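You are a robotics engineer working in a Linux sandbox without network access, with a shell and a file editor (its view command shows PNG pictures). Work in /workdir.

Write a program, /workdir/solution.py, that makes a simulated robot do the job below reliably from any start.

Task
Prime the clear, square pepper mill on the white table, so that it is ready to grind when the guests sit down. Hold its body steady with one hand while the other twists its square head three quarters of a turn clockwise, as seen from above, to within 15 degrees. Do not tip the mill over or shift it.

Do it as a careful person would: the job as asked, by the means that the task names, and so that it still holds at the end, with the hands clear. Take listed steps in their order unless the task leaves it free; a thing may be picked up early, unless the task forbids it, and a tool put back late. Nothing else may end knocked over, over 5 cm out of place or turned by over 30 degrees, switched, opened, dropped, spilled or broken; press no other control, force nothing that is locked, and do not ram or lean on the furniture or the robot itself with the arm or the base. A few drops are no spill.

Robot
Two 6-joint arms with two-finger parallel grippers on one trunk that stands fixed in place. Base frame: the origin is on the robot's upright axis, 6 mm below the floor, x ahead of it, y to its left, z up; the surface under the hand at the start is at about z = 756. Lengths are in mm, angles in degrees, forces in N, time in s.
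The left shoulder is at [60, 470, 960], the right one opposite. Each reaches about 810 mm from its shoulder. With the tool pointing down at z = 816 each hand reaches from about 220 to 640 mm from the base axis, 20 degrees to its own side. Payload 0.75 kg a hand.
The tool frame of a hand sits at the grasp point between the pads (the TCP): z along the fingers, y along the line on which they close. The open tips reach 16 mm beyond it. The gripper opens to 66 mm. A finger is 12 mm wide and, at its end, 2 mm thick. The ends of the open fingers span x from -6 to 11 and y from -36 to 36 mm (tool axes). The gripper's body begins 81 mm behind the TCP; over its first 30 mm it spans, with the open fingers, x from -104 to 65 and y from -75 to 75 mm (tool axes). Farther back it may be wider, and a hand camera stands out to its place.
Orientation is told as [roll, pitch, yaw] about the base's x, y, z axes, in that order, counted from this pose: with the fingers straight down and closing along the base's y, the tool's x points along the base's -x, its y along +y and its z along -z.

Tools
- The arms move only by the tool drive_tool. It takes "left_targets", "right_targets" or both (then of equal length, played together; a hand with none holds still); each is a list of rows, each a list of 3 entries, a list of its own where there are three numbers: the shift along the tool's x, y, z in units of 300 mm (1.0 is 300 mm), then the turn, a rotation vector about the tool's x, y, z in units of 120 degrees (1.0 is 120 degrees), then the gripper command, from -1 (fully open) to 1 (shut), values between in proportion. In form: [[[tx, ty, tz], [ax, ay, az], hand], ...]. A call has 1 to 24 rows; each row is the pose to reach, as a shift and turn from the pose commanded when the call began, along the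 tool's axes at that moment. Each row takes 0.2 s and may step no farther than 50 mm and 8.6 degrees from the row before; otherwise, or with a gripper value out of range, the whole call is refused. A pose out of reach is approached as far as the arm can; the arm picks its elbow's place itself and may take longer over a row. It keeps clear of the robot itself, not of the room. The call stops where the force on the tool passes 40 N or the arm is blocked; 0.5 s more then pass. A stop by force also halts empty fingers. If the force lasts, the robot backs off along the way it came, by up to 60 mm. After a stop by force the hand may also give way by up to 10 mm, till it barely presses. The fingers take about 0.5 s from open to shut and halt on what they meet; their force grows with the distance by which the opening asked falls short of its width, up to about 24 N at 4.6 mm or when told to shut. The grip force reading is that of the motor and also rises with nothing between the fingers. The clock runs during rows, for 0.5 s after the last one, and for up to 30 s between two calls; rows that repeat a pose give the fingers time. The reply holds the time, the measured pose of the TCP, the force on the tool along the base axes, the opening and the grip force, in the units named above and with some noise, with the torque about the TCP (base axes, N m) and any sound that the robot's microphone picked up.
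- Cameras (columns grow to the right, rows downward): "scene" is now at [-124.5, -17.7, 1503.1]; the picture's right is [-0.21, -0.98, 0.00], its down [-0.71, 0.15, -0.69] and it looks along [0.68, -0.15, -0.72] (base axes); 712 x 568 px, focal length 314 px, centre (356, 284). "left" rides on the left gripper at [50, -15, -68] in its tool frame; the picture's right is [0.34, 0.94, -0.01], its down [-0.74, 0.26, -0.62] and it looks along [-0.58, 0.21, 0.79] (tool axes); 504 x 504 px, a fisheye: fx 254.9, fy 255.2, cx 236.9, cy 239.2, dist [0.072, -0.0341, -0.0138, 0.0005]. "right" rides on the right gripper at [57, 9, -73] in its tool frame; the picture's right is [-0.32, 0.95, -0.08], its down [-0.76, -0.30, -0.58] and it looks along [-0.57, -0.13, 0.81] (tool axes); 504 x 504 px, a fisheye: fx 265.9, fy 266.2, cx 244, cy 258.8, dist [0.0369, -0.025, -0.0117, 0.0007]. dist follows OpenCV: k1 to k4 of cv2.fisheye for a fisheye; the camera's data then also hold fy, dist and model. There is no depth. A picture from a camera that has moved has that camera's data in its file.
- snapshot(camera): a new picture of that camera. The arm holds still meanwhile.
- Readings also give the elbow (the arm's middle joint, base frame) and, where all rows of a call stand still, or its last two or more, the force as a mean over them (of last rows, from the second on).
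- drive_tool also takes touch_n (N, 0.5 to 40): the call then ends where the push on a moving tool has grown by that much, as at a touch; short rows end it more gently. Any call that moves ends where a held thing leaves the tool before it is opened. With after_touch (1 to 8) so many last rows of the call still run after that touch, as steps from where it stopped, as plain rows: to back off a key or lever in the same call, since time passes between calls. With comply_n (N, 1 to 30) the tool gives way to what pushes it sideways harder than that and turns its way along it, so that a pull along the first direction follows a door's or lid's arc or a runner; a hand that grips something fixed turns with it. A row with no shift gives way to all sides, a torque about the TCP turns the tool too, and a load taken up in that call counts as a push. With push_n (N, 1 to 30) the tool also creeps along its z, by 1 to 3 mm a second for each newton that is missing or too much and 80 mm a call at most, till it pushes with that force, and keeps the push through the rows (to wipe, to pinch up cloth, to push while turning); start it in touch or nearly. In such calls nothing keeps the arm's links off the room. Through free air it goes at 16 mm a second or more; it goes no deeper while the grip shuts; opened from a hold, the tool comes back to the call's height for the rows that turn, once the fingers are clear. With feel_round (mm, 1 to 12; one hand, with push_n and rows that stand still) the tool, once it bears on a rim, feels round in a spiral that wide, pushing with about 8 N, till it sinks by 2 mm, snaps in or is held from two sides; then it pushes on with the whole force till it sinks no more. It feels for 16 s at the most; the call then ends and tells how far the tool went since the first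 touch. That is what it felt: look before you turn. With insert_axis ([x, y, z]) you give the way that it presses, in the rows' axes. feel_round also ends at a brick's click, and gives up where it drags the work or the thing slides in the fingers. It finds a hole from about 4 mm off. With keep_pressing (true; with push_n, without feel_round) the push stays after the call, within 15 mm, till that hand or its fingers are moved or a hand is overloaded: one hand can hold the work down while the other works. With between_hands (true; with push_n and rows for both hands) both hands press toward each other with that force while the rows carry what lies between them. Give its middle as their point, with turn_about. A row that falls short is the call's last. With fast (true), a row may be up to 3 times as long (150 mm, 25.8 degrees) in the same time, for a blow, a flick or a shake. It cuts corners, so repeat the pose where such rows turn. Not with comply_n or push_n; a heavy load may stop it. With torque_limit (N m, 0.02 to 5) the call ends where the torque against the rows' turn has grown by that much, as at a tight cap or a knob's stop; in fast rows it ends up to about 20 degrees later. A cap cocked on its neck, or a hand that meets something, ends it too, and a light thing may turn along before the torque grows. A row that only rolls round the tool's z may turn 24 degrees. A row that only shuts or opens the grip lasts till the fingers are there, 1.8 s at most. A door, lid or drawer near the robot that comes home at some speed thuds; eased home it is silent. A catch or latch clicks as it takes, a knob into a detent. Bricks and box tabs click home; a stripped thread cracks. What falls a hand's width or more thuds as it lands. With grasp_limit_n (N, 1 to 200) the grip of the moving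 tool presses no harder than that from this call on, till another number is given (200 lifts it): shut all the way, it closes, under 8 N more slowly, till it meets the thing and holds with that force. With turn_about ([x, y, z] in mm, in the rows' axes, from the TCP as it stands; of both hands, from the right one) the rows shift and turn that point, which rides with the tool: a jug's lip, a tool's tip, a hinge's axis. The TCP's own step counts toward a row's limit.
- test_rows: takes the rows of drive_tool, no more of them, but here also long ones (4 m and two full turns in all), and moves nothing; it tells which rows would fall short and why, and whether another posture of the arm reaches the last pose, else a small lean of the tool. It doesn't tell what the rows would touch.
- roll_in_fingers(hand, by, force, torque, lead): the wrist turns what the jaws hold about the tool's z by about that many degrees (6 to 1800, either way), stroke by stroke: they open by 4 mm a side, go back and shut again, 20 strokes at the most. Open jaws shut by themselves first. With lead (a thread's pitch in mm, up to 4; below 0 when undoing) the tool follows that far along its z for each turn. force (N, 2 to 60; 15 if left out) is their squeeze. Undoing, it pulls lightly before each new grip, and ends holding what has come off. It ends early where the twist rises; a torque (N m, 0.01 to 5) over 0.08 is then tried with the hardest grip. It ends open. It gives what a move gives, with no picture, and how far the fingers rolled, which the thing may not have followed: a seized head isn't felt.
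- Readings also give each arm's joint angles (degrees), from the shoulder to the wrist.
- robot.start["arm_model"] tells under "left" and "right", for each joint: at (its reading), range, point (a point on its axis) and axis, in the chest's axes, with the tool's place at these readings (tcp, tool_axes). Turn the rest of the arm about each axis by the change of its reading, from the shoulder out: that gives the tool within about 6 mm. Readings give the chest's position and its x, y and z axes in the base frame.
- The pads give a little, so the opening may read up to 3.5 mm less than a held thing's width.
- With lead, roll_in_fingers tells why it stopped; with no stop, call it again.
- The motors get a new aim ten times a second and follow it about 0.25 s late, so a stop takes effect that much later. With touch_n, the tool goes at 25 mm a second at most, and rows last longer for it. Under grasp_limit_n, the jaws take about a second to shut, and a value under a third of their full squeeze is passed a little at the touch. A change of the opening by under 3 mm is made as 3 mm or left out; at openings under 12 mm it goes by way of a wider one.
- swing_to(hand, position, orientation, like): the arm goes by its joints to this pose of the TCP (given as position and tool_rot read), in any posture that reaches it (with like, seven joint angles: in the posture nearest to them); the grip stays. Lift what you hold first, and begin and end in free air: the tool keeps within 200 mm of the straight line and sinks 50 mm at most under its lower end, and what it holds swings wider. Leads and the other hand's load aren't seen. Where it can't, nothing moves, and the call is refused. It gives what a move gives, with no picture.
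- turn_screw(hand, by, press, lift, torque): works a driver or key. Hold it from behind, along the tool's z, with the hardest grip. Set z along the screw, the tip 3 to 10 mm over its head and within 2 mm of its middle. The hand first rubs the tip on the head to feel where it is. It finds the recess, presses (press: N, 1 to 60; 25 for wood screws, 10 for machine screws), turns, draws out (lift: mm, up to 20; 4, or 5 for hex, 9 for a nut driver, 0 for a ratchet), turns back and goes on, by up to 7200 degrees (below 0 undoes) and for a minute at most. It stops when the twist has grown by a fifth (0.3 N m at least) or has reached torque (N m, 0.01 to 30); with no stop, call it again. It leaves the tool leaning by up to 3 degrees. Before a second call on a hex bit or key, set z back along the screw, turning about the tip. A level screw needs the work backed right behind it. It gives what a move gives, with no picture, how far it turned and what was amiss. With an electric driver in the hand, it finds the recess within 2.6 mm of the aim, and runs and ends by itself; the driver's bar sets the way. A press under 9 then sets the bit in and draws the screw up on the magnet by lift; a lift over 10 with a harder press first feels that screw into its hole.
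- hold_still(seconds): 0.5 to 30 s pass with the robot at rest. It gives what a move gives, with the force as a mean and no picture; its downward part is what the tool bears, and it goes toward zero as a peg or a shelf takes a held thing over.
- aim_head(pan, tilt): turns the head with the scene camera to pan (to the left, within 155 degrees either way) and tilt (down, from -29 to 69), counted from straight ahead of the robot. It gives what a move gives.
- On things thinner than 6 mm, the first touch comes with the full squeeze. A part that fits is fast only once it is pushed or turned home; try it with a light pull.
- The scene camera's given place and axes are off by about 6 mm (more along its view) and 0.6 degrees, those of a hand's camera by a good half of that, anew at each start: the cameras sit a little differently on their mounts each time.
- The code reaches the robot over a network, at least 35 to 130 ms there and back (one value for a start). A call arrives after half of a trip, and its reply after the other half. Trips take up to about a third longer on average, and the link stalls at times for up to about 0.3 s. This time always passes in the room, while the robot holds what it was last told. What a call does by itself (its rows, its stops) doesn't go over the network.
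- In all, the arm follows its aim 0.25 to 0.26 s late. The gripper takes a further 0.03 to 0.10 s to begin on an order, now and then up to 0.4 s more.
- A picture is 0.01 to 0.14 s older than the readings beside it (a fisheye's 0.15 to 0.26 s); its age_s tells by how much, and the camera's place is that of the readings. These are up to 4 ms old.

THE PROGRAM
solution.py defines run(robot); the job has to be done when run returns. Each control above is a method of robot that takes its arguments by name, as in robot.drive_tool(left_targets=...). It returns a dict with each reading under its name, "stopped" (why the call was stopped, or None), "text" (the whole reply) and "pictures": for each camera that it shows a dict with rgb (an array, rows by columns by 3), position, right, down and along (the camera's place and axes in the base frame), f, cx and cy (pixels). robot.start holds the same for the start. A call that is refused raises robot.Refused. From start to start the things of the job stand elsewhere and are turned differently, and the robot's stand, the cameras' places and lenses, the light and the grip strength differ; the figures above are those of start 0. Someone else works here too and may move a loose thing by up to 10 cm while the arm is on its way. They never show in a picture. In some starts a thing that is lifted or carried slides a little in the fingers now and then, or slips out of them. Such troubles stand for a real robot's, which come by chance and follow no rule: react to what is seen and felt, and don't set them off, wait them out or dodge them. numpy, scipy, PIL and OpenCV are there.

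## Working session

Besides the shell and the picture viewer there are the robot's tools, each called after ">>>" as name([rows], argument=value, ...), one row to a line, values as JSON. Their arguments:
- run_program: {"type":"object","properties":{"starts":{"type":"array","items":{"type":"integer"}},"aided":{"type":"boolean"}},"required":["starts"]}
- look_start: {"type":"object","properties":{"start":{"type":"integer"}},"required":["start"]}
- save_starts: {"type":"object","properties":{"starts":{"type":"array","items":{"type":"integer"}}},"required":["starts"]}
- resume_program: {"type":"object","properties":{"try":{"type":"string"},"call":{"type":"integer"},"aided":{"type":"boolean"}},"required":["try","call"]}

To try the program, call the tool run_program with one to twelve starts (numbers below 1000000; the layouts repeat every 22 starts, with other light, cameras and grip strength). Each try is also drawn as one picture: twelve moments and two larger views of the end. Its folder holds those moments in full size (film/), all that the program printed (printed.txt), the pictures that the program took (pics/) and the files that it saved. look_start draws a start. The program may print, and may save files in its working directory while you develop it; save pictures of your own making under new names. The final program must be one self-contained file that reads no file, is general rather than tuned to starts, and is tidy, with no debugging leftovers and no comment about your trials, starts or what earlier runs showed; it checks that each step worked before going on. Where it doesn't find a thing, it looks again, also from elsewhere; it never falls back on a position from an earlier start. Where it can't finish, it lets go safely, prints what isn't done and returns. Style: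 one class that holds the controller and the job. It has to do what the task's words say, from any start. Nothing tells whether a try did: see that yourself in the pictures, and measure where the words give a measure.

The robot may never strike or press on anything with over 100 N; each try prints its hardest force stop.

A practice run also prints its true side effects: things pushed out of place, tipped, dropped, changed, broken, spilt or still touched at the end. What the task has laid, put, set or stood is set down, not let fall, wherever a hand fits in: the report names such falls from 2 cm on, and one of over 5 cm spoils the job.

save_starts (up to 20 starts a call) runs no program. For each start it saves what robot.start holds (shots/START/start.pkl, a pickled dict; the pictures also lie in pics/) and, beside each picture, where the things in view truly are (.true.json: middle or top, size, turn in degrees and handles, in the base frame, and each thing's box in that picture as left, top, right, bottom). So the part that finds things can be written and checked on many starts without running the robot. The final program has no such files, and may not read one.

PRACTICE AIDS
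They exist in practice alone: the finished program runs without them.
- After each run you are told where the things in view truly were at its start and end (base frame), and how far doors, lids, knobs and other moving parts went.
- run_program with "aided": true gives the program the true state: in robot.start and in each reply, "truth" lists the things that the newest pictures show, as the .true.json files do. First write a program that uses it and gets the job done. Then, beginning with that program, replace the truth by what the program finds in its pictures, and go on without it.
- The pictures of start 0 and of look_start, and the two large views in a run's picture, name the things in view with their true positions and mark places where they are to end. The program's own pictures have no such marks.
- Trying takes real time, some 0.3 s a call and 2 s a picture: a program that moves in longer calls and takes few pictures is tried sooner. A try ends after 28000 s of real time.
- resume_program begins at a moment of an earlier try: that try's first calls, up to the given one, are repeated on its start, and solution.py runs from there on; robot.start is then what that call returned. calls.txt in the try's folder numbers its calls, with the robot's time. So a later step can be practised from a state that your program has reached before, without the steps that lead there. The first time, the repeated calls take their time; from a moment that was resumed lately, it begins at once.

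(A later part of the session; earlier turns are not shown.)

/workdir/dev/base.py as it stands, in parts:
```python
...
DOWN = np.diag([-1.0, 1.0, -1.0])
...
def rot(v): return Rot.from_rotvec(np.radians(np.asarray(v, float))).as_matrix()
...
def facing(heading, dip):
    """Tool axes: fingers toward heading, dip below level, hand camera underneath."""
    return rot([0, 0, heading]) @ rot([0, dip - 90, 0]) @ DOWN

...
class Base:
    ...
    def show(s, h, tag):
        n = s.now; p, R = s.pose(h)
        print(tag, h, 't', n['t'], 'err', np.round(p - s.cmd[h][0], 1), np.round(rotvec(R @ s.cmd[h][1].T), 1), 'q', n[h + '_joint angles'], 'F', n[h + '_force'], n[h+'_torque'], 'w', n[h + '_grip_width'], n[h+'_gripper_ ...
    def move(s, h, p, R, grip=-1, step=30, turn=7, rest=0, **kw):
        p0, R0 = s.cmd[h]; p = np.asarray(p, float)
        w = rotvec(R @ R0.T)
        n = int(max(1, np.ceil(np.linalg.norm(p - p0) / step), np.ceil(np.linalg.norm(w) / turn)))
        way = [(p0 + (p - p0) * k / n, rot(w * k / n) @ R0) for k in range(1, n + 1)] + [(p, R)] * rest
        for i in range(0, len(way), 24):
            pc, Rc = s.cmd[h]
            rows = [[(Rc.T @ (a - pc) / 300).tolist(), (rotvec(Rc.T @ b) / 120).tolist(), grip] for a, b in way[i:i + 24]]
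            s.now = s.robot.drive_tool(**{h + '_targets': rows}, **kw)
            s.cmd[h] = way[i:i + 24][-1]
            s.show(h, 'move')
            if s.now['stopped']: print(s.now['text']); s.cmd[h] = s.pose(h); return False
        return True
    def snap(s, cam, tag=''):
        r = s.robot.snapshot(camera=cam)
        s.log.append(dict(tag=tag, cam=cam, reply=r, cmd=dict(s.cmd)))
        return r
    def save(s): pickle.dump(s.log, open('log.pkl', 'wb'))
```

```bash
cd /workdir; ls -R runs/003_start0 | head -70; head -c 3500 runs/003_start0/printed.txt
```

```text
runs/003_start0:
calls.txt
film
film.png
log.pkl
pics
printed.txt
solution.py

runs/003_start0/film:
00_0s.png
01_5s.png
02_5s.png
03_9s.png
04_14s.png
05_14s.png
06_14s.png
07_14s.png
08_18s.png
09_23s.png
10_23s.png
11_24s.png

runs/003_start0/pics:
000_left.json
000_left.png
000_right.json
000_right.png
000_scene.json
000_scene.png
003_left.json
003_left.png
006_left.json
006_left.png
008_left.json
008_left.png
010_left.json
010_left.png
012_left.json
012_left.png
013_scene.json
013_scene.png
014_right.json
014_right.png
016_right.json
016_right.png
019_right.json
019_right.png
020_left.json
020_left.png
021_scene.json
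021_scene.png
024_right.json
024_right.png
026_right.json
026_right.png
027_left.json
027_left.png
028_scene.json
028_scene.png
031_right.json
031_right.png
033_right.json
033_right.png
034_left.json
034_left.png
035_scene.json
035_scene.png
[{'name': 'pepper mill', 'centre': [512.0, 25.0, 819.0], 'size': [50.0, 50.0, 125.0], 'yaw': 96.0, 'tilt': 0, 'foot_top_z': [756.0, 881.0]}, {'name': 'pepper mill head', 'centre': [512.0, 25.0, 899.0], 'handles': [[512.0, 25.0, 899.0]], 'moves': 'turns', 'axis': [0.0, 0.0, -1.0], 'pivot': [512.0, 25.0, 896.0], 'now': -0.0, 'shut_open': [0.0, 360.0]}]
move left t 0.8 err [ 0.1 -0.2  0. ] [ 0.6  0.5 -0.1] q [60.0, 16.1, 0.0, 56.1, 0.1, 108.7, 59.9] F [4.0, -6.1, 5.8] [0.35, 0.23, -0.04] w 66.0 0.0 None []
t: 0.8
left_position: [271.3, 103.6, 1124.2]
left_tool_rot: [0.6, 0.5, -0.1]
left_force: [4.0, -6.1, 5.8]
left_mean force: [2.92, -4.76, 5.31]
left_torque: [0.35, 0.23, -0.04]
left_grip_width: 66.0
left_gripper_force: 0.0
left_joint angles: [60.0, 16.1, 0.0, 56.1, 0.1, 108.7, 59.9]
left_elbow: [129.8, 348.8, 1232.2]
right_position: [280.4, -76.2, 1124.3]
right_tool_rot: [-0.8, 0.3, 0.0]
right_force: [-4.7, -8.4, -7.7]
right_mean force: [-4.05, -7.61, -6.74]
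right_torque: [0.36, -0.09, 0.02]
right_grip_width: 66.0
right_gripper_force: 0.0
right_joint angles: [60.8, 24.1, 0.0, 43.4, 0.0, 113.3, 60.7]
right_elbow: [145.8, -315.9, 1209.0]
left joints allow a turn about the tool's z of: [230.0, -110.0]
chest position: [0.2, 0.2, 960.0]
chest axes: [[1.0, 0.0, 0.0], [0.0, 1.0, 0.0], [0.0, 0.0, 1.0]]
head pan, tilt: [-12.1, 46.2] ['stopped', 'text', 't', 'left_position', 'left_tool_rot', 'left_force', 'left_mean force', 'left_torque', 'left_grip_width', 'left_gripper_force', 'left_joint angles', 'left_elbow', 'right_position', 'right_tool_rot', 'right_force', 'right_mean force', 'right_torque', 'right_grip_width', 'right_gripper_force', 'right_joint angles', 'right_elbow', "left joints allow a turn about the tool's z of", 'chest position', 'chest axes', 'head pan, tilt', 'truth', 'pictures']
move left t 2.8 err [-1.9  0.5  1.1] [0.7 0.7 0.3] q [44.5, 29.3, 0.0, 60.0, 0.1, 86.7, -0.3] F [-16.8, 16.0, -5.7] [0.35, 0.2, 0.04] w 66.0 0.0 None []
['stopped', 'text', 'taken', 'truth', 'pictures'] taken
move left t 5.0 err [-2.4 -0.3  4.7] [ 0.4  0.  -0.1] q [26.7, 27.6, 0.0, 80.6, 46.6, 54.4, -79.6] F [0.7, -0.4, 4.9] [0.12, 0.13, -0.17] w 66.0 0.0 None []
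move left t 6.7 err [-0.7 -0.4  5.4] [ 0.6 -0.  -0.4] q [16.3, 42.2, 0.0, 98.3, 100.3, 68.0, -140.6] F [4.0, -1.8, 4.2] [0.29, -0.02, 0.09] w 66.0 0.2 None []
move left t 7.7 err [-4.   3.3  2. ] [ 0.4  0.6 -0.4] q [20.6, 45.2, 0.0, 94.6, 103.6, 65.3, -139.9] F [-14.2, 6.3, 6.0] [-0.23, -0.06, -0.37] w 66.0 0.0 None []
move left t 8.7 err [-4.   2.4  0.6] [ 0.4  0.5 -0.4] q [24.5, 48.3, 0.0, 89.4, 105.8, 62.2, -138.4] F [-15.3, 7.7, 6.5] [-0.15, -0.04, -0.32] w 66.0 0.1 None []
move right t 12.7 err [-3.1 -2.   1.7] [-0.6  0.5 -0.4] q [27.8, 41.9, 0.0, 61.6, 56.8, 64.7, -88.1] F [-18.3, -9.8, -1.3] [-0.09, -0.19, -0.21] w 66.0 0.1 None []
move right t 13.9 err [-1.7 -3.3 -0.3] [-0.4  0.5  0.1] q [30.3, 46.3, 0.0, 57.7, 57.1, 62.7, -87.4] F [-17.3, -10.7, 2.1] [-0.06, 0.11, 0.33] w 66.0 0.0 None []
move right t 15.1 err [ -1.6   1.4 -20.6] [-1.   2.1 -0.2] q [27.9, 44.7, 0.0, 60.6, 57.2, 64.6, -88.3] F [21.8, 12.9, -3.2] [0.04, -0.18, -0.3] w 66.0 0.0 None []
move right t 17.1 err [ -0.7  -3.  -15.2] [-1.3  2.2  0. ] q [45.3, 22.4, 0.0, 98.1, 35.6, 8.7, -38.0] F [14.2, 10.6, -5.1] [-0.07, 0.27, 0.12] w 66.0 0.1 None []
move right t 18.1 err [-3.2 -6.1  0.4] [-0.8  0.8  0.1] q [45.7, 26.7, 0.0, 92.6, 33.1, 8.2, -36.0] F [-10.0, -8.2, 3.7] [-0.16, 0.22, 0.19] w 66.0 0.0 None []
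move right t 19.3 err [
```

View /workdir/runs/003_start0/film.png

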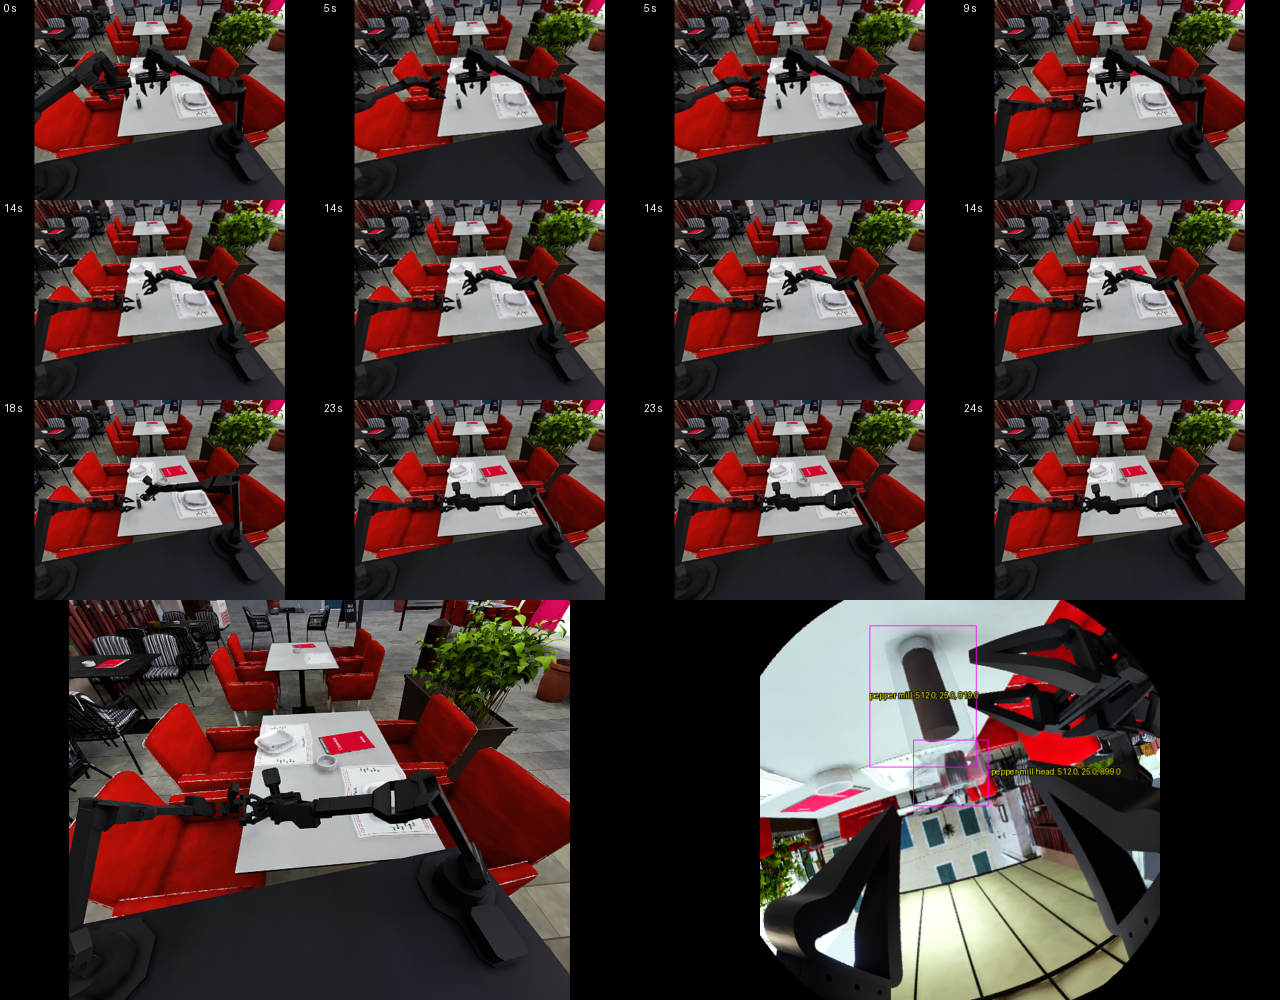

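```bash
cd /workdir; cat > dev/viz.py <<'EOF'
import sys; sys.path.insert(0,'/workdir/dev')
from base import *
def project(pic, P):
    P=np.asarray(P,float)
    C=np.array([pic['right'],pic['down'],pic['along']])
    X=(P-pic['position'])@C.T
    if 'dist' not in pic:
        return np.stack([pic['cx']+pic['f']*X[...,0]/X[...,2], pic['cy']+pic['f']*X[...,1]/X[...,2]],-1)
    r=np.hypot(X[...,0],X[...,1])+1e-9; th=np.arctan2(r,X[...,2]); k=pic['dist']
    d=th*(1+k[0]*th**2+k[1]*th**4+k[2]*th**6+k[3]*th**8)/r
    return np.stack([pic['cx']+pic['f']*d*X[...,0], pic['cy']+pic['fy']*d*X[...,1]],-1)
def box_edges(h,z0,z1):
    c=[(h,h),(-h,h),(-h,-h),(h,-h)]; E=[]
    for i in range(4):
        a,b=c[i],c[(i+1)%4]
        E+=[((*a,z0),(*b,z0)),((*a,z1),(*b,z1)),((*a,z0),(*a,z1))]
    return np.array(E,float)
def draw(im,pic,E,s,col,n=12):
    for a,b in E:
        uv=project(pic,np.linspace(a,b,n))*s
        for u in uv: cv2.circle(im,tuple(np.int32(u)),1,col,-1)
def montage(ims,cols,path):
    h=max(i.shape[0] for i in ims); w=max(i.shape[1] for i in ims)
    rows=-(-len(ims)//cols); M=np.zeros((rows*h,cols*w,3),np.uint8)
    for j,i in enumerate(ims): M[j//cols*h:j//cols*h+i.shape[0], j%cols*w:j%cols*w+i.shape[1]]=i
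    cv2.imwrite(path,M[...,::-1])
EOF
cat > /tmp/t.py <<'EOF'
import sys; sys.path.insert(0,'/workdir/dev')
from viz import *
L=pickle.load(open('/workdir/runs/003_start0/log.pkl','rb'))
ims=[]
for e in L[1:]:
    pic=e['reply']['pictures'][e['cam']]
    if e['cam']=='scene': continue
    s=1.4
    im=cv2.resize(pic['rgb'],None,fx=s,fy=s,interpolation=cv2.INTER_CUBIC)
    E=box_edges(25,0,125)@rot([0,0,96]).T+[512,25,756]
    draw(im,pic,E,s,(0,200,0),6)
    im=np.ascontiguousarray(im[::-1,::-1])
    cv2.putText(im,e['cam']+' '+e['tag'],(5,20),0,0.7,(255,255,0),2)
    ims.append(im)
montage(ims[:6],3,'/tmp/m0.png'); montage([ims[i] for i in (7,8,10,11,13,14)],3,'/tmp/m1.png')
EOF
python3 /tmp/t.py
```

```text
(no output)
```

View /tmp/m0.png

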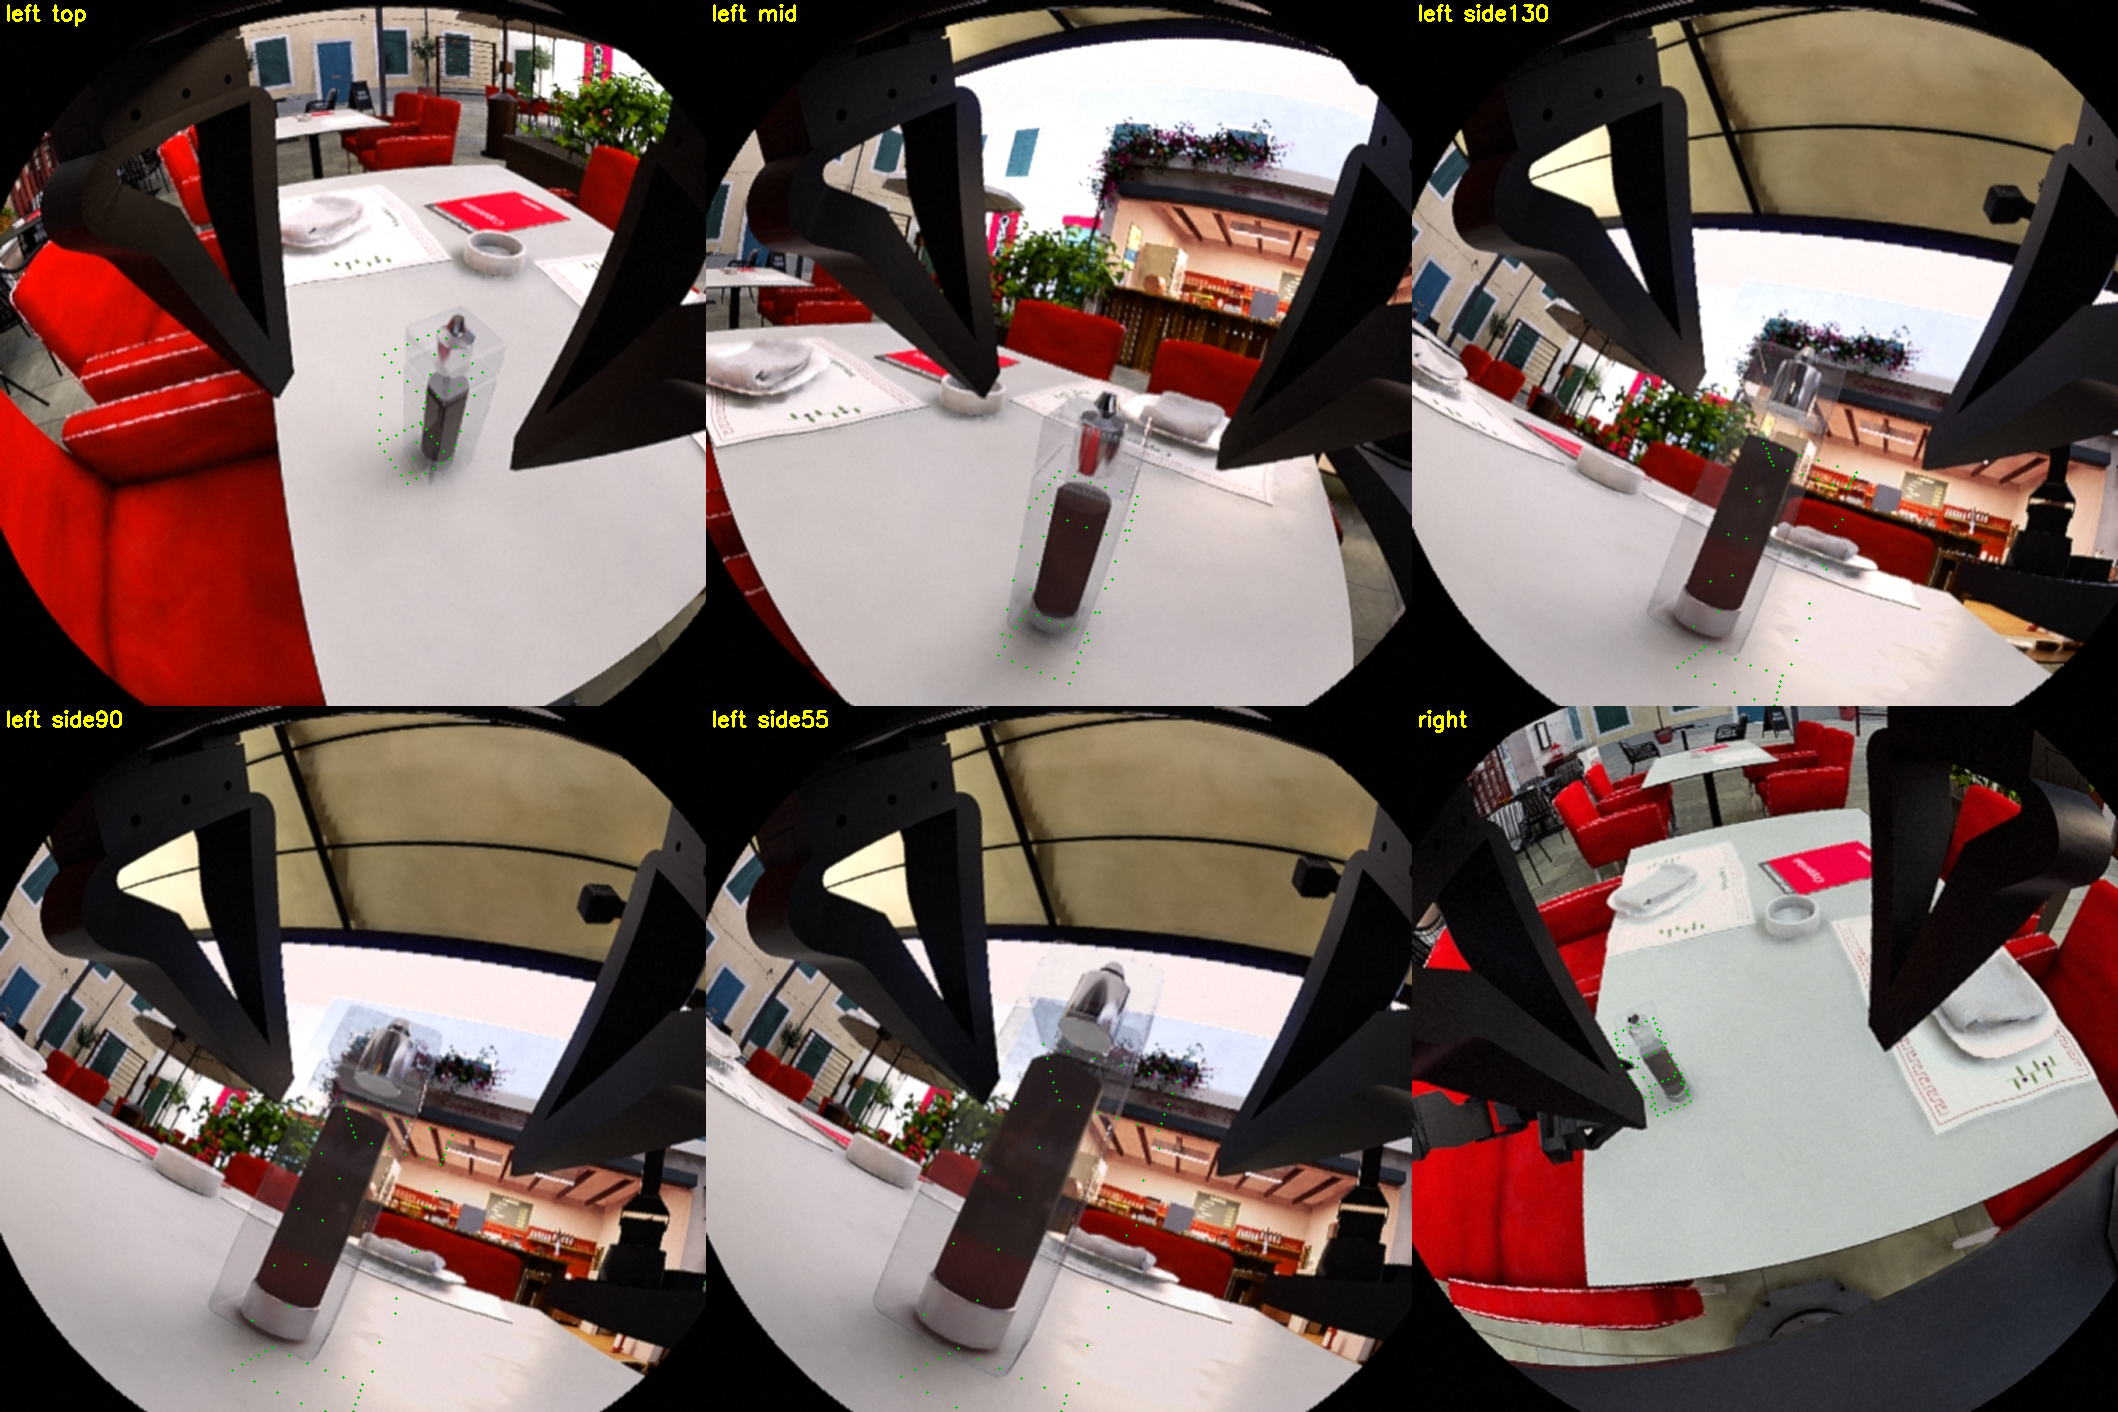

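View /tmp/m1.png

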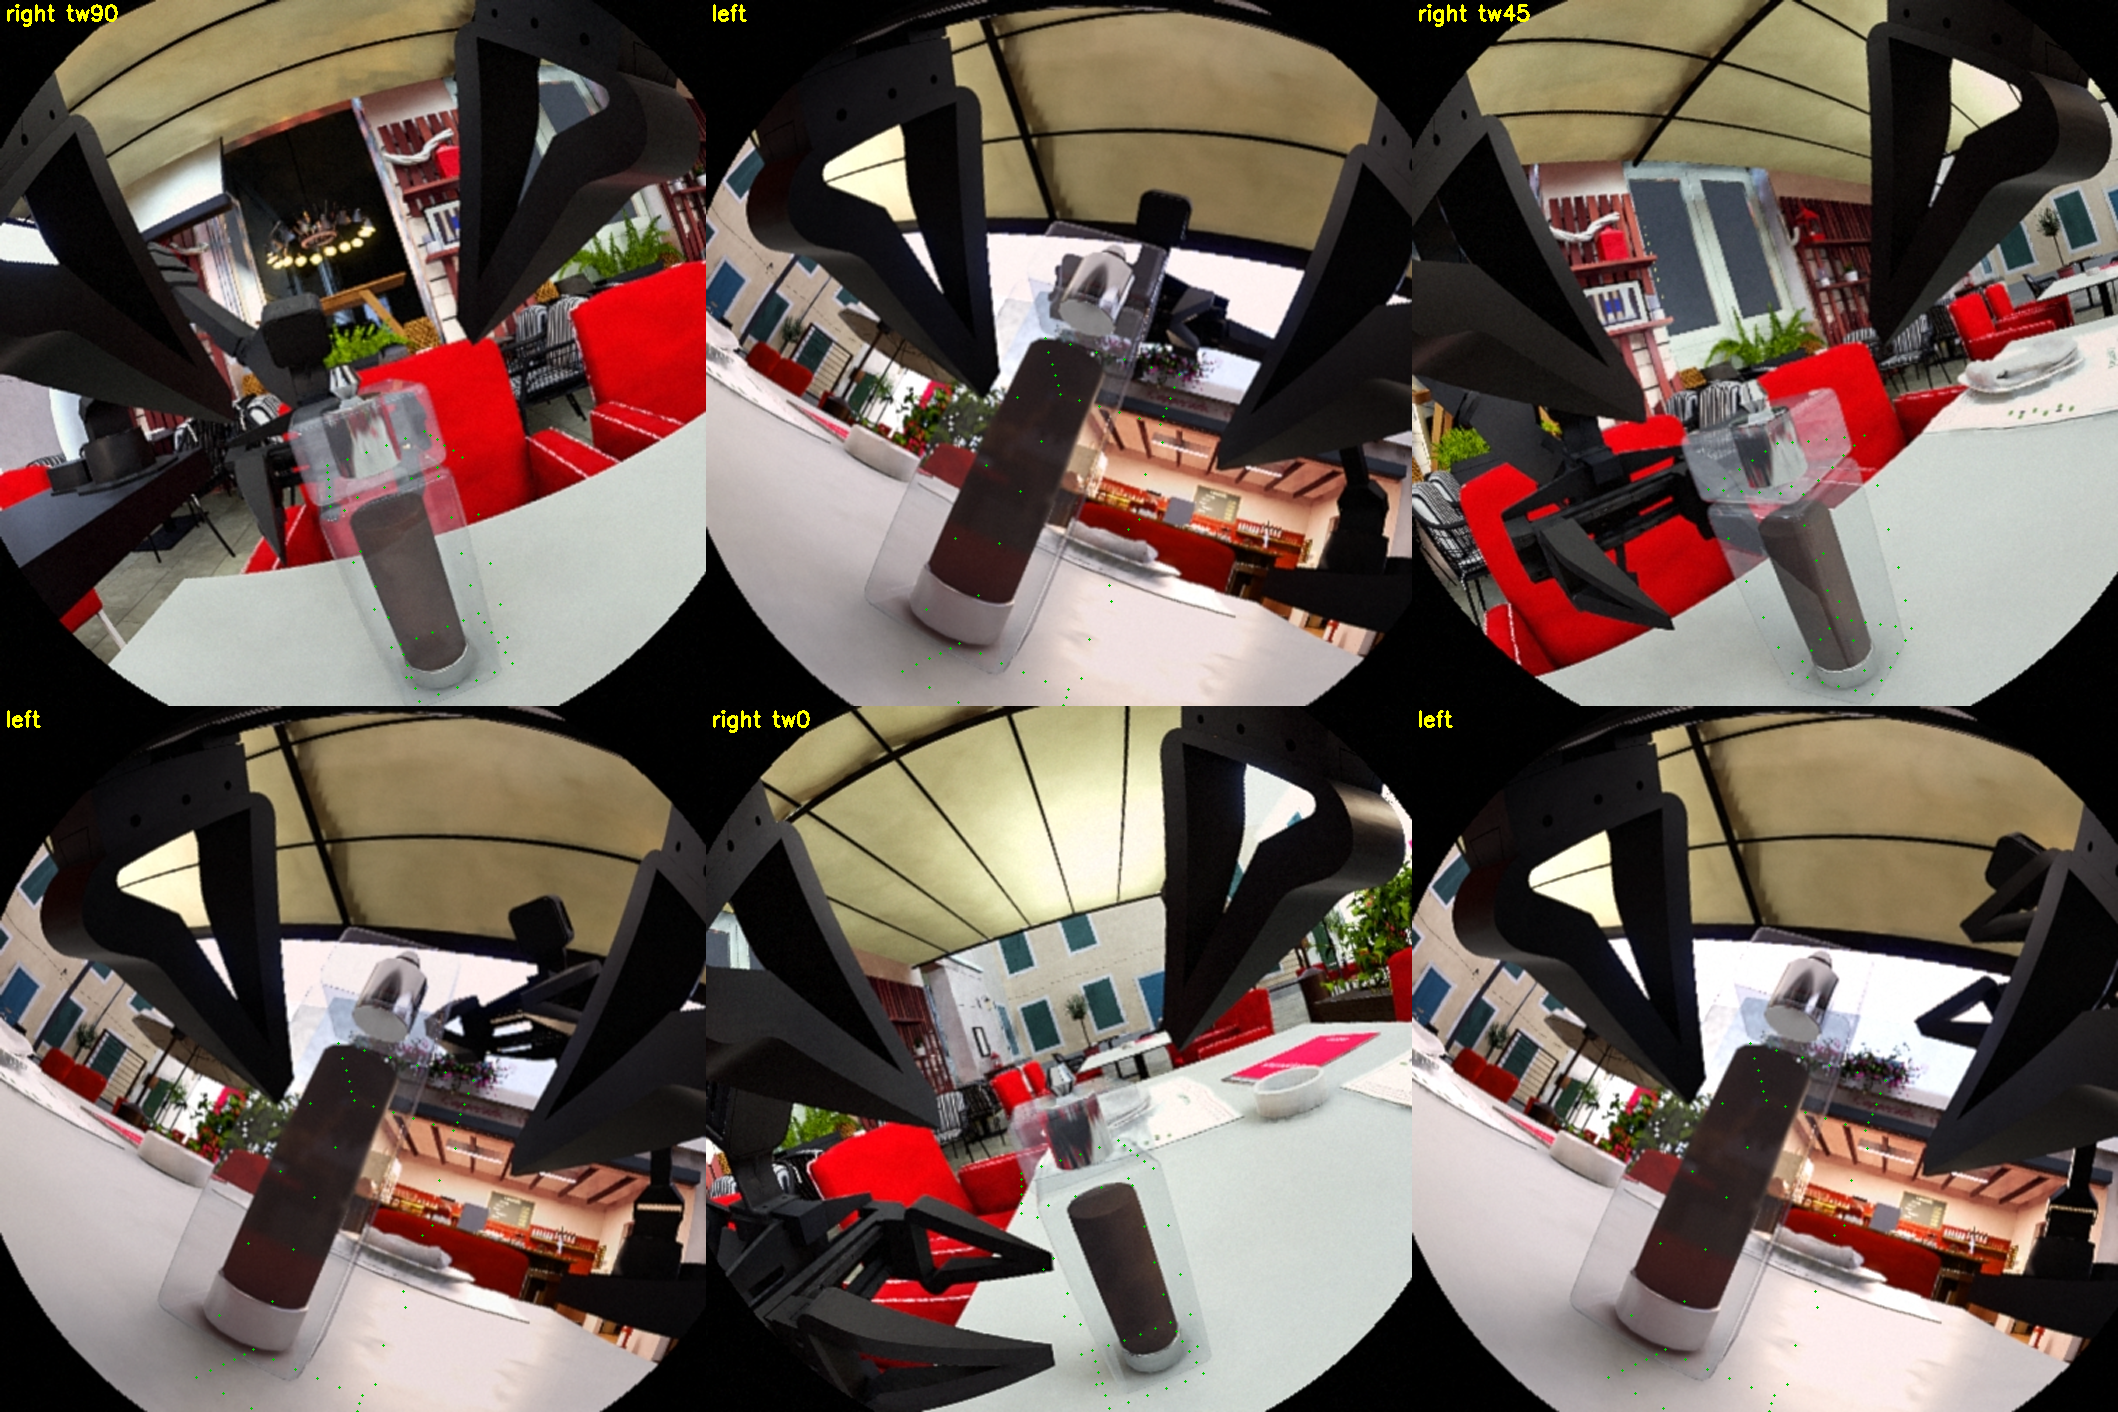

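```bash
cd /workdir; cat > /tmp/t.py <<'EOF'
import sys; sys.path.insert(0,'/workdir/dev')
from viz import *
L=pickle.load(open('/workdir/runs/003_start0/log.pkl','rb'))
P=[e['reply']['pictures'][e['cam']]['rgb'][::-1,::-1] for e in L[1:] if e['cam']!='scene']
def crop(i,x0,y0,x1,y1,H=1000):
    c=P[i][y0:y1,x0:x1]; s=H/c.shape[0]
    return cv2.resize(c,None,fx=s,fy=s,interpolation=cv2.INTER_CUBIC)
im=np.hstack([crop(0,275,210,375,360),crop(1,200,270,330,475),crop(7,195,250,370,504)])
cv2.imwrite('/tmp/m0.png',im[...,::-1])
EOF
python3 /tmp/t.py
```

```text
(no output)
```

View /tmp/m0.png

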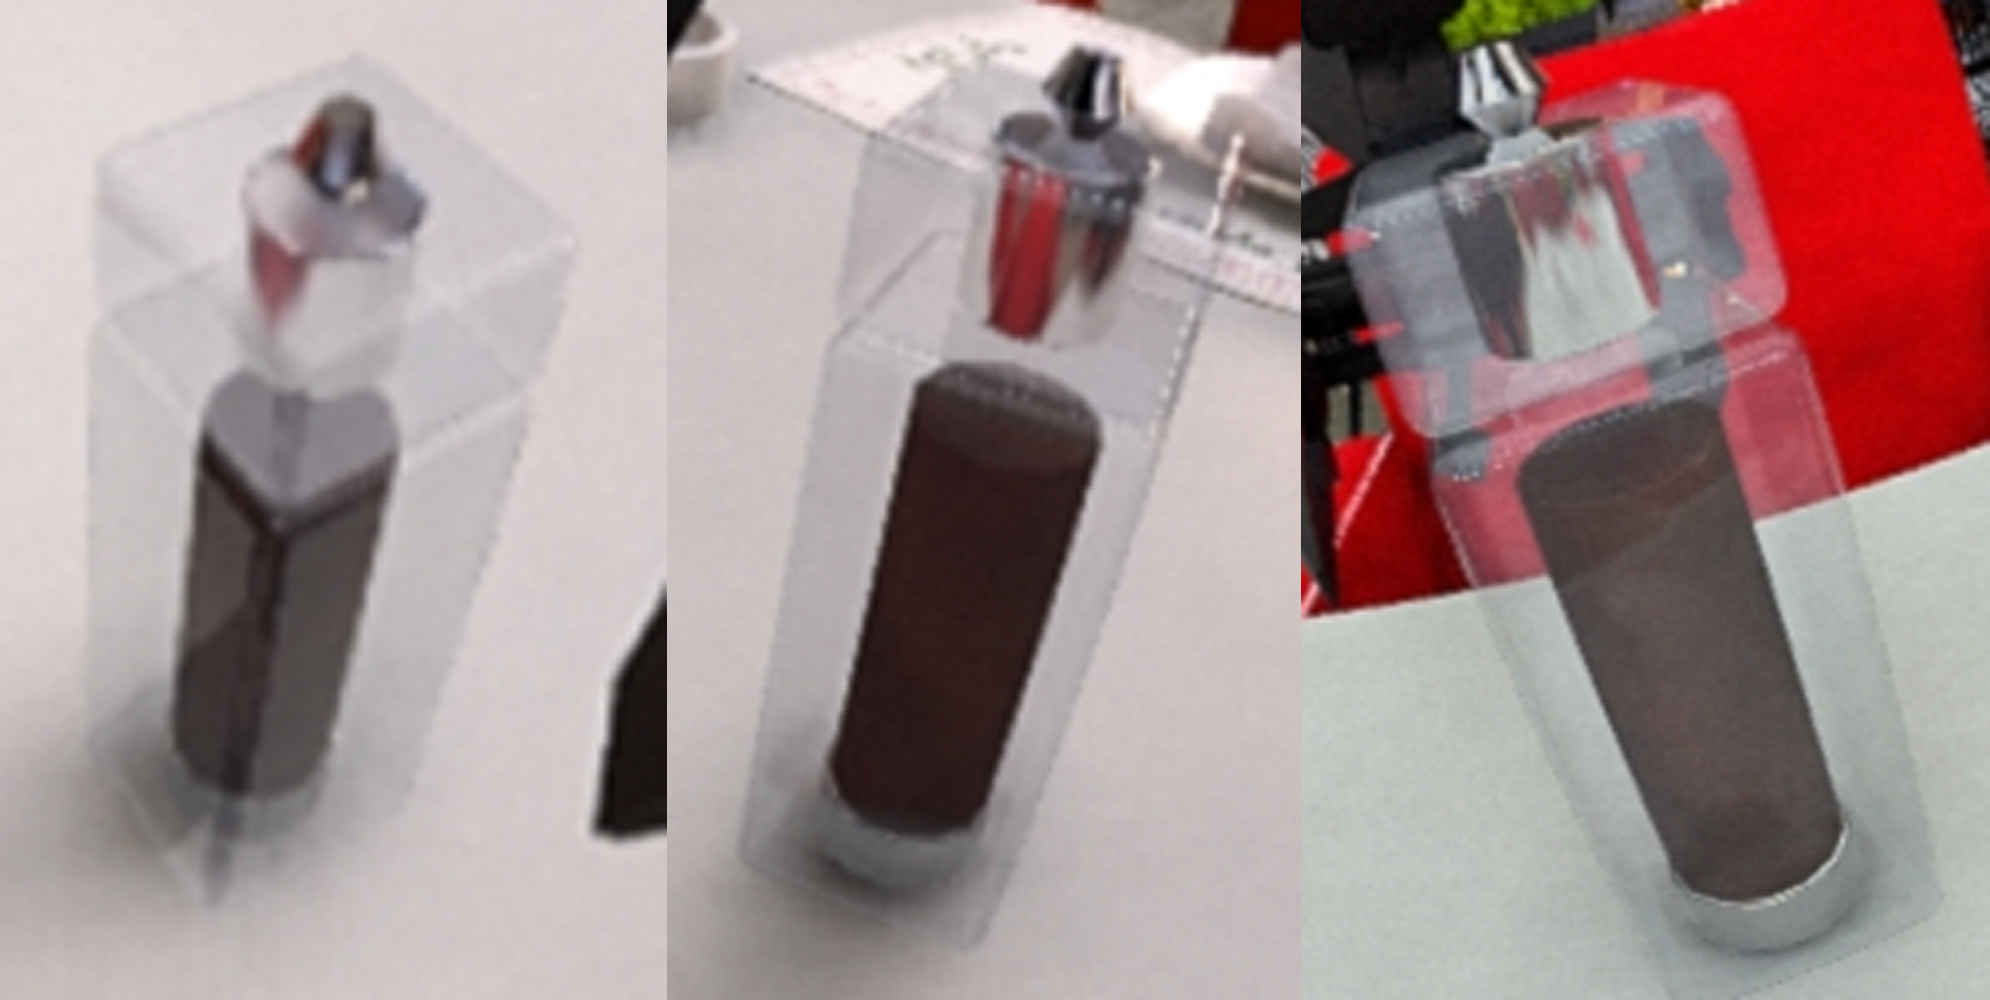

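```bash
cd /workdir; cat > /tmp/t.py <<'EOF'
import sys; sys.path.insert(0,'/workdir/dev')
from viz import *
from scipy.optimize import least_squares
np.set_printoptions(suppress=True,precision=1,linewidth=200)
L=pickle.load(open('/workdir/runs/003_start0/log.pkl','rb'))
P=[e['reply']['pictures'][e['cam']] for e in L[1:] if e['cam']!='scene']
C={0:(275,210,1000/150,0),1:(200,270,1000/205,667),7:(195,250,1000/254,1301)}
A={0:dict(side=[(193,480),(182,600),(172,720),(393,470),(360,600),(326,740)],bot=[(200,783),(250,798),(300,785)],top=[(235,373),(365,390)],
          bv=[(90,400),(87,600),(84,720),(515,450),(470,620),(425,780)],hv=[(95,200),(94,280),(565,280),(545,340)],ht=[(150,128),(250,88),(320,62),(420,98),(540,200)],bb=[(130,810),(190,885)]),
   1:dict(side=[(905,420),(868,600),(835,750),(1093,480),(1045,640),(998,790)],bot=[(850,808),(910,833),(965,828)],top=[(960,362),(1030,372),(1085,405)],
          bv=[(820,400),(785,600),(748,820),(1135,480),(1070,700),(1005,900)],hv=[(848,200),(836,290)],ht=[],bb=[(780,882),(880,918),(950,940)]),
   7:dict(side=[(1530,520),(1595,690),(1660,850),(1733,440),(1785,620),(1836,800)],bot=[(1700,893),(1750,900),(1810,878)],top=[],
          bv=[(1450,530),(1530,690),(1620,880),(1822,400),(1872,620),(1928,850)],hv=[(1362,290),(1395,390),(1748,150),(1778,260)],ht=[(1600,82)],bb=[(1850,965),(1910,940)])}
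def cont(kind,cam,D):
    rc,z0,z1,rr,h0,h1,hh=D
    az=np.arctan2(cam[1],cam[0]); d=np.hypot(*cam[:2]); out=[]
    def circ(a,z,r): return np.c_[r*np.cos(a),r*np.sin(a),z+0*a]
    b=np.arccos(rc/d)
    if kind=='side':
        for s in (-1,1): out.append(np.linspace(circ(np.array([az+s*b]),z0,rc)[0],circ(np.array([az+s*b]),z1,rc)[0],300))
    if kind=='bot': out.append(circ(az+np.linspace(-b,b,300),z0,rc))
    if kind=='top': out.append(circ(az+np.linspace(b,2*np.pi-b,300),z1,rc))
    if kind in('bv','hv'):
        h=25 if kind=='bv' else hh
        a=np.linspace(0,2*np.pi,200); o=np.c_[np.sign(np.cos(a))*(h-rr)+rr*np.cos(a),np.sign(np.sin(a))*(h-rr)+rr*np.sin(a)]
        v=o-cam[:2]; ang=(np.arctan2(v[:,1],v[:,0])-az)%(2*np.pi)
        for i in (ang.argmin(),ang.argmax()): out.append(np.linspace(np.r_[o[i],0],np.r_[o[i],170],300))
    if kind in('ht','bb'):
        h=(25 if kind=='bb' else hh)-0.3*rr; z=0.3*rr if kind=='bb' else h1-0.3*rr
        for e in box_edges(h,z,z)[::3]: out.append(np.linspace(e[0],e[1],200))
    return out
def res(x):
    D=x[:7]; r=[]
    for j,i in enumerate(A):
        y=x[7+6*j:13+6*j]; R=rot(y[3:])@rot([0,0,96]); p=np.array([512,25,756])+y[:3]
        cam=R.T@(P[i]['position']-p); x0,y0,s,o=C[i]
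        for k,pts in A[i].items():
            cs=[project(P[i],c@R.T+p) for c in cont(k,cam,D)]
            for u,v in pts:
                q=np.array([503-(x0+(u-o+.5)/s-.5),503-(y0+(v+.5)/s-.5)])+.5
                best=min(((np.linalg.norm(c-q,axis=1).min(),n) for n,c in enumerate(cs)))
                c=cs[best[1]]; m=min(np.linalg.norm(c-q,axis=1).argmin(),len(c)-2); t=c[m+1]-c[m]; t/=np.linalg.norm(t)
                e=q-c[m]; r.append(t[0]*e[1]-t[1]*e[0])
    return np.r_[r,(D[3]-3)*.3,(D[4]-127)*.1,x[7:]*.003]
x=np.r_[14.5,14,112,3,127,155,25,np.zeros(18)]
x[7:10]=[-14,-14,0]; x[13:16]=[0,-10,10]; x[19:22]=[-4,0,0]
s=least_squares(res,x,diff_step=None); print(np.round(s.x[:7],2),s.x[7:].reshape(3,6),s.fun, np.std(s.fun))
print(np.sqrt(np.diag(np.linalg.inv(s.jac.T@s.jac)))*.4)
EOF
python3 /tmp/t.py
```

```text
[ 16.8  21.6 113.6   0.  127.  167.8  25.1] [[ -7.5 -25.  -21.3  -3.3   3.   -3. ]
 [  5.7 -24.6   5.7  -5.6   0.4  -0.2]
 [ -7.5   0.8 -11.8   0.4   0.6   1.9]] [ 0.  -0.1  0.  -0.1 -0.7 -0.9  0.4 -0.1 -0.2  0.4 -0.3 -0.2 -0.2 -0.4 -0.   0.8  1.7  0.5  0.4  0.3 -0.3 -0.   0.2  0.  -0.2 -0.2  0.1 -0.8  0.5  0.2 -0.4  0.6  0.4  0.3  1.2  0.2  0.5  0.3 -0.1
 -0.3  0.5 -0.2 -1.1 -1.1 -0.1  0.7 -0.4  0.2 -0.1 -0.7 -1.2  0.5 -0.1 -1.1  0.4 -0.2 -0.7 -0.5 -0.5 -0.5 -1.   1.7  1.4  0.9 -0.9 -0.3  0.  -0.9  0.  -0.4  0.1  0.8  1.1 -0.9  0.  -0.  -0.1 -0.1
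 -0.   0.  -0.   0.  -0.1  0.  -0.   0.  -0.  -0.   0.  -0.   0.   0.   0. ] 0.5632779538212985
[0.2 0.7 1.1 1.  4.  1.2 0.1 1.3 1.3 2.8 0.3 0.4 0.8 0.4 1.9 1.9 0.7 0.2 0.7 0.2 1.5 1.5 0.6 0.1 0.4]
```

```bash
cd /workdir; python3 - <<'EOF'
s=open('dev/base.py').read()
s=s.replace("""            s.show(h, 'move')
""","""            s.log.append(dict(tag='move', cam=None, hand=h, reply=s.now, cmd=dict(s.cmd)))
""")
s=s.replace("s.log.append(dict(tag=tag, cam=cam, reply=r, cmd=dict(s.cmd)))","s.log.append(dict(tag=tag, cam=cam, reply=r, now=s.now, cmd=dict(s.cmd)))")
open('dev/base.py','w').write(s)
EOF
cat dev/base.py > solution.py; cat >> solution.py <<'EOF'

def run(robot):
    np.set_printoptions(suppress=True, linewidth=200)
    b = Base(robot)
    b.log.append(dict(tag='start', cam=None, reply=robot.start))
    st = dict()
    def truth(r):
        t = [x for x in r['truth'] if x['name'] == 'pepper mill']
        if t:
            f = np.r_[t[0]['centre'][:2], t[0]['foot_top_z'][0]]
            if 'foot' in st and np.linalg.norm(f - st['foot']) > 1: print('moved', b.now['t'], f, t[0]['yaw'])
            st['foot'] = f; st['d'] = (t[0]['yaw'] + 45) % 90 - 45
    truth(robot.start)
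    for h in ('left', 'right'):
        b.cmd[h] = (b.cmd[h][0], DOWN)
    def go(h, hd, dip, z, back, tag=None):
        R = facing(hd, dip)
        b.move(h, st['foot'] + [0, 0, z] - back * R[:, 2], R, rest=1)
        if tag: truth(b.snap(h, tag))
    az = {h: np.degrees(np.arctan2(st['foot'][1] - y, st['foot'][0] - 60)) for h, y in (('left', 470), ('right', -470))}
    for h in ('left', 'right'):
        R = facing(az[h], 70); u = facing(az[h], 0)[:, 2]
        b.move(h, st['foot'] + [0, 0, 250] - 140 * u, R, rest=1); truth(b.snap(h, 'top'))
    for back in (130, 90, 55):
        go('left', st['d'] - 90, 22, 80, back, 'side%d' % back)
    b.snap('scene')
    for hd in (40, 0, -40):
        go('right', az['right'] + hd, 40, 150, 110, 'tw%d' % hd)
        go('right', az['right'] + hd, 40, 150, 70, 'tw%d' % hd)
        if hd == 40: b.snap('scene')
    for hd in list(range(-30, 41, 10)) + list(range(30, -41, -10)):
        go('right', az['right'] + hd, 40, 150, 70, 'arc%d' % hd if hd in (40, 0, -40) else None)
    p, R = b.cmd['right']
    for ax in range(3):
        for k in (4, 8, 12, 16, 24, 20, 16, 12, 8, 4, 0):
            b.move('right', p + np.diag([-1, -1, 1])[ax] * k, R)
    b.now = robot.hold_still(seconds=3); b.log.append(dict(tag='move', cam=None, hand='right', reply=b.now, cmd=dict(b.cmd)))
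    b.save()
EOF
```

```text
(no output)
```

>>> run_program(starts=[0,7,6,13], aided=true)

```text
start 0: the program ran to its end; ended at 68 s after 78 calls; force stops 0; side effects: none; picture: runs/004_start0/film.png
truly, at the start (base frame, mm): pepper mill middle [512.0, 25.0, 819.0], turned 96.0 degrees; pepper mill head middle [512.0, 25.0, 899.0], turned to -0.0 degrees (shut 0.0, open 360.0)
truly, at the end (base frame, mm): pepper mill middle [512.0, 25.0, 819.0], turned 96.0 degrees; pepper mill head middle [512.0, 25.0, 899.0], turned to -0.0 degrees (shut 0.0, open 360.0)
truly, parts that move: pepper mill head turns from 0 (shut) to 360 (open) degrees: -0 at the start, -0 to -0 on the way, -0 at the end

start 7: the program ran to its end; ended at 75 s after 78 calls; force stops 0; side effects: none; picture: runs/004_start7/film.png
truly, at the start (base frame, mm): pepper mill middle [537.0, 9.0, 818.0], turned 109.0 degrees; pepper mill head middle [537.0, 9.0, 898.0], turned to -0.0 degrees (shut 0.0, open 360.0)
truly, at the end (base frame, mm): pepper mill middle [537.0, 9.0, 818.0], turned 109.0 degrees; pepper mill head middle [537.0, 9.0, 898.0], turned to -0.0 degrees (shut 0.0, open 360.0); ashtray middle [885.0, -141.0, 773.0], turned -6.0 degrees
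truly, parts that move: pepper mill head turns from 0 (shut) to 360 (open) degrees: -0 at the start, -0 to -0 on the way, -0 at the end

start 6: the program ran to its end; ended at 73 s after 78 calls; force stops 0; side effects: none; picture: runs/004_start6/film.png
truly, at the start (base frame, mm): pepper mill middle [507.0, 12.0, 815.0], turned -174.0 degrees; pepper mill head middle [507.0, 12.0, 894.0], turned to 0.0 degrees (shut 0.0, open 360.0)
truly, at the end (base frame, mm): pepper mill middle [507.0, 12.0, 815.0], turned -174.0 degrees; pepper mill head middle [507.0, 12.0, 894.0], turned to 0.0 degrees (shut 0.0, open 360.0)
truly, parts that move: pepper mill head turns from 0 (shut) to 360 (open) degrees: 0 at the start, 0 to 0 on the way, 0 at the end

start 13: the program ran to its end; ended at 64 s after 78 calls; force stops 0; side effects: the hand isn't clear of pepper mill head; picture: runs/004_start13/film.png
truly, at the start (base frame, mm): pepper mill middle [351.0, -11.0, 804.0], turned -93.0 degrees; pepper mill head middle [351.0, -11.0, 884.0], turned to 0.0 degrees (shut 0.0, open 360.0); napkin middle [436.0, -296.0, 763.0], its own corners [[497.0, -378.0, 776.0], [397.0, -389.0, 768.0], [398.0, -385.0, 783.0], [478.0, -384.0, 782.0]], 18% lying open; square plate middle [434.0, -298.0, 755.0], turned 8.0 degrees; paper place mat middle [472.0, -266.0, 743.0], its own corners [[250.0, -446.0, 744.0], [702.0, -409.0, 744.0], [687.0, -93.0, 745.0], [236.0, -130.0, 744.0]], 100% lying open
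truly, at the end (base frame, mm): pepper mill middle [351.0, -11.0, 804.0], turned -93.0 degrees; pepper mill head middle [351.0, -11.0, 884.0], turned to -0.0 degrees (shut 0.0, open 360.0); ashtray middle [650.0, -23.0, 760.0], turned -49.0 degrees; paper place mat middle [472.0, -266.0, 743.0], its own corners [[250.0, -446.0, 744.0], [702.0, -409.0, 744.0], [687.0, -93.0, 745.0], [236.0, -130.0, 744.0]], 100% lying open; napkin middle [436.0, -296.0, 763.0], its own corners [[497.0, -378.0, 776.0], [397.0, -389.0, 768.0], [398.0, -385.0, 783.0], [478.0, -384.0, 782.0]], 18% lying open; square plate middle [434.0, -298.0, 755.0], turned 8.0 degrees
truly, parts that move: pepper mill head turns from 0 (shut) to 360 (open) degrees: 0 at the start, 0 to 0 on the way, -0 at the end
```

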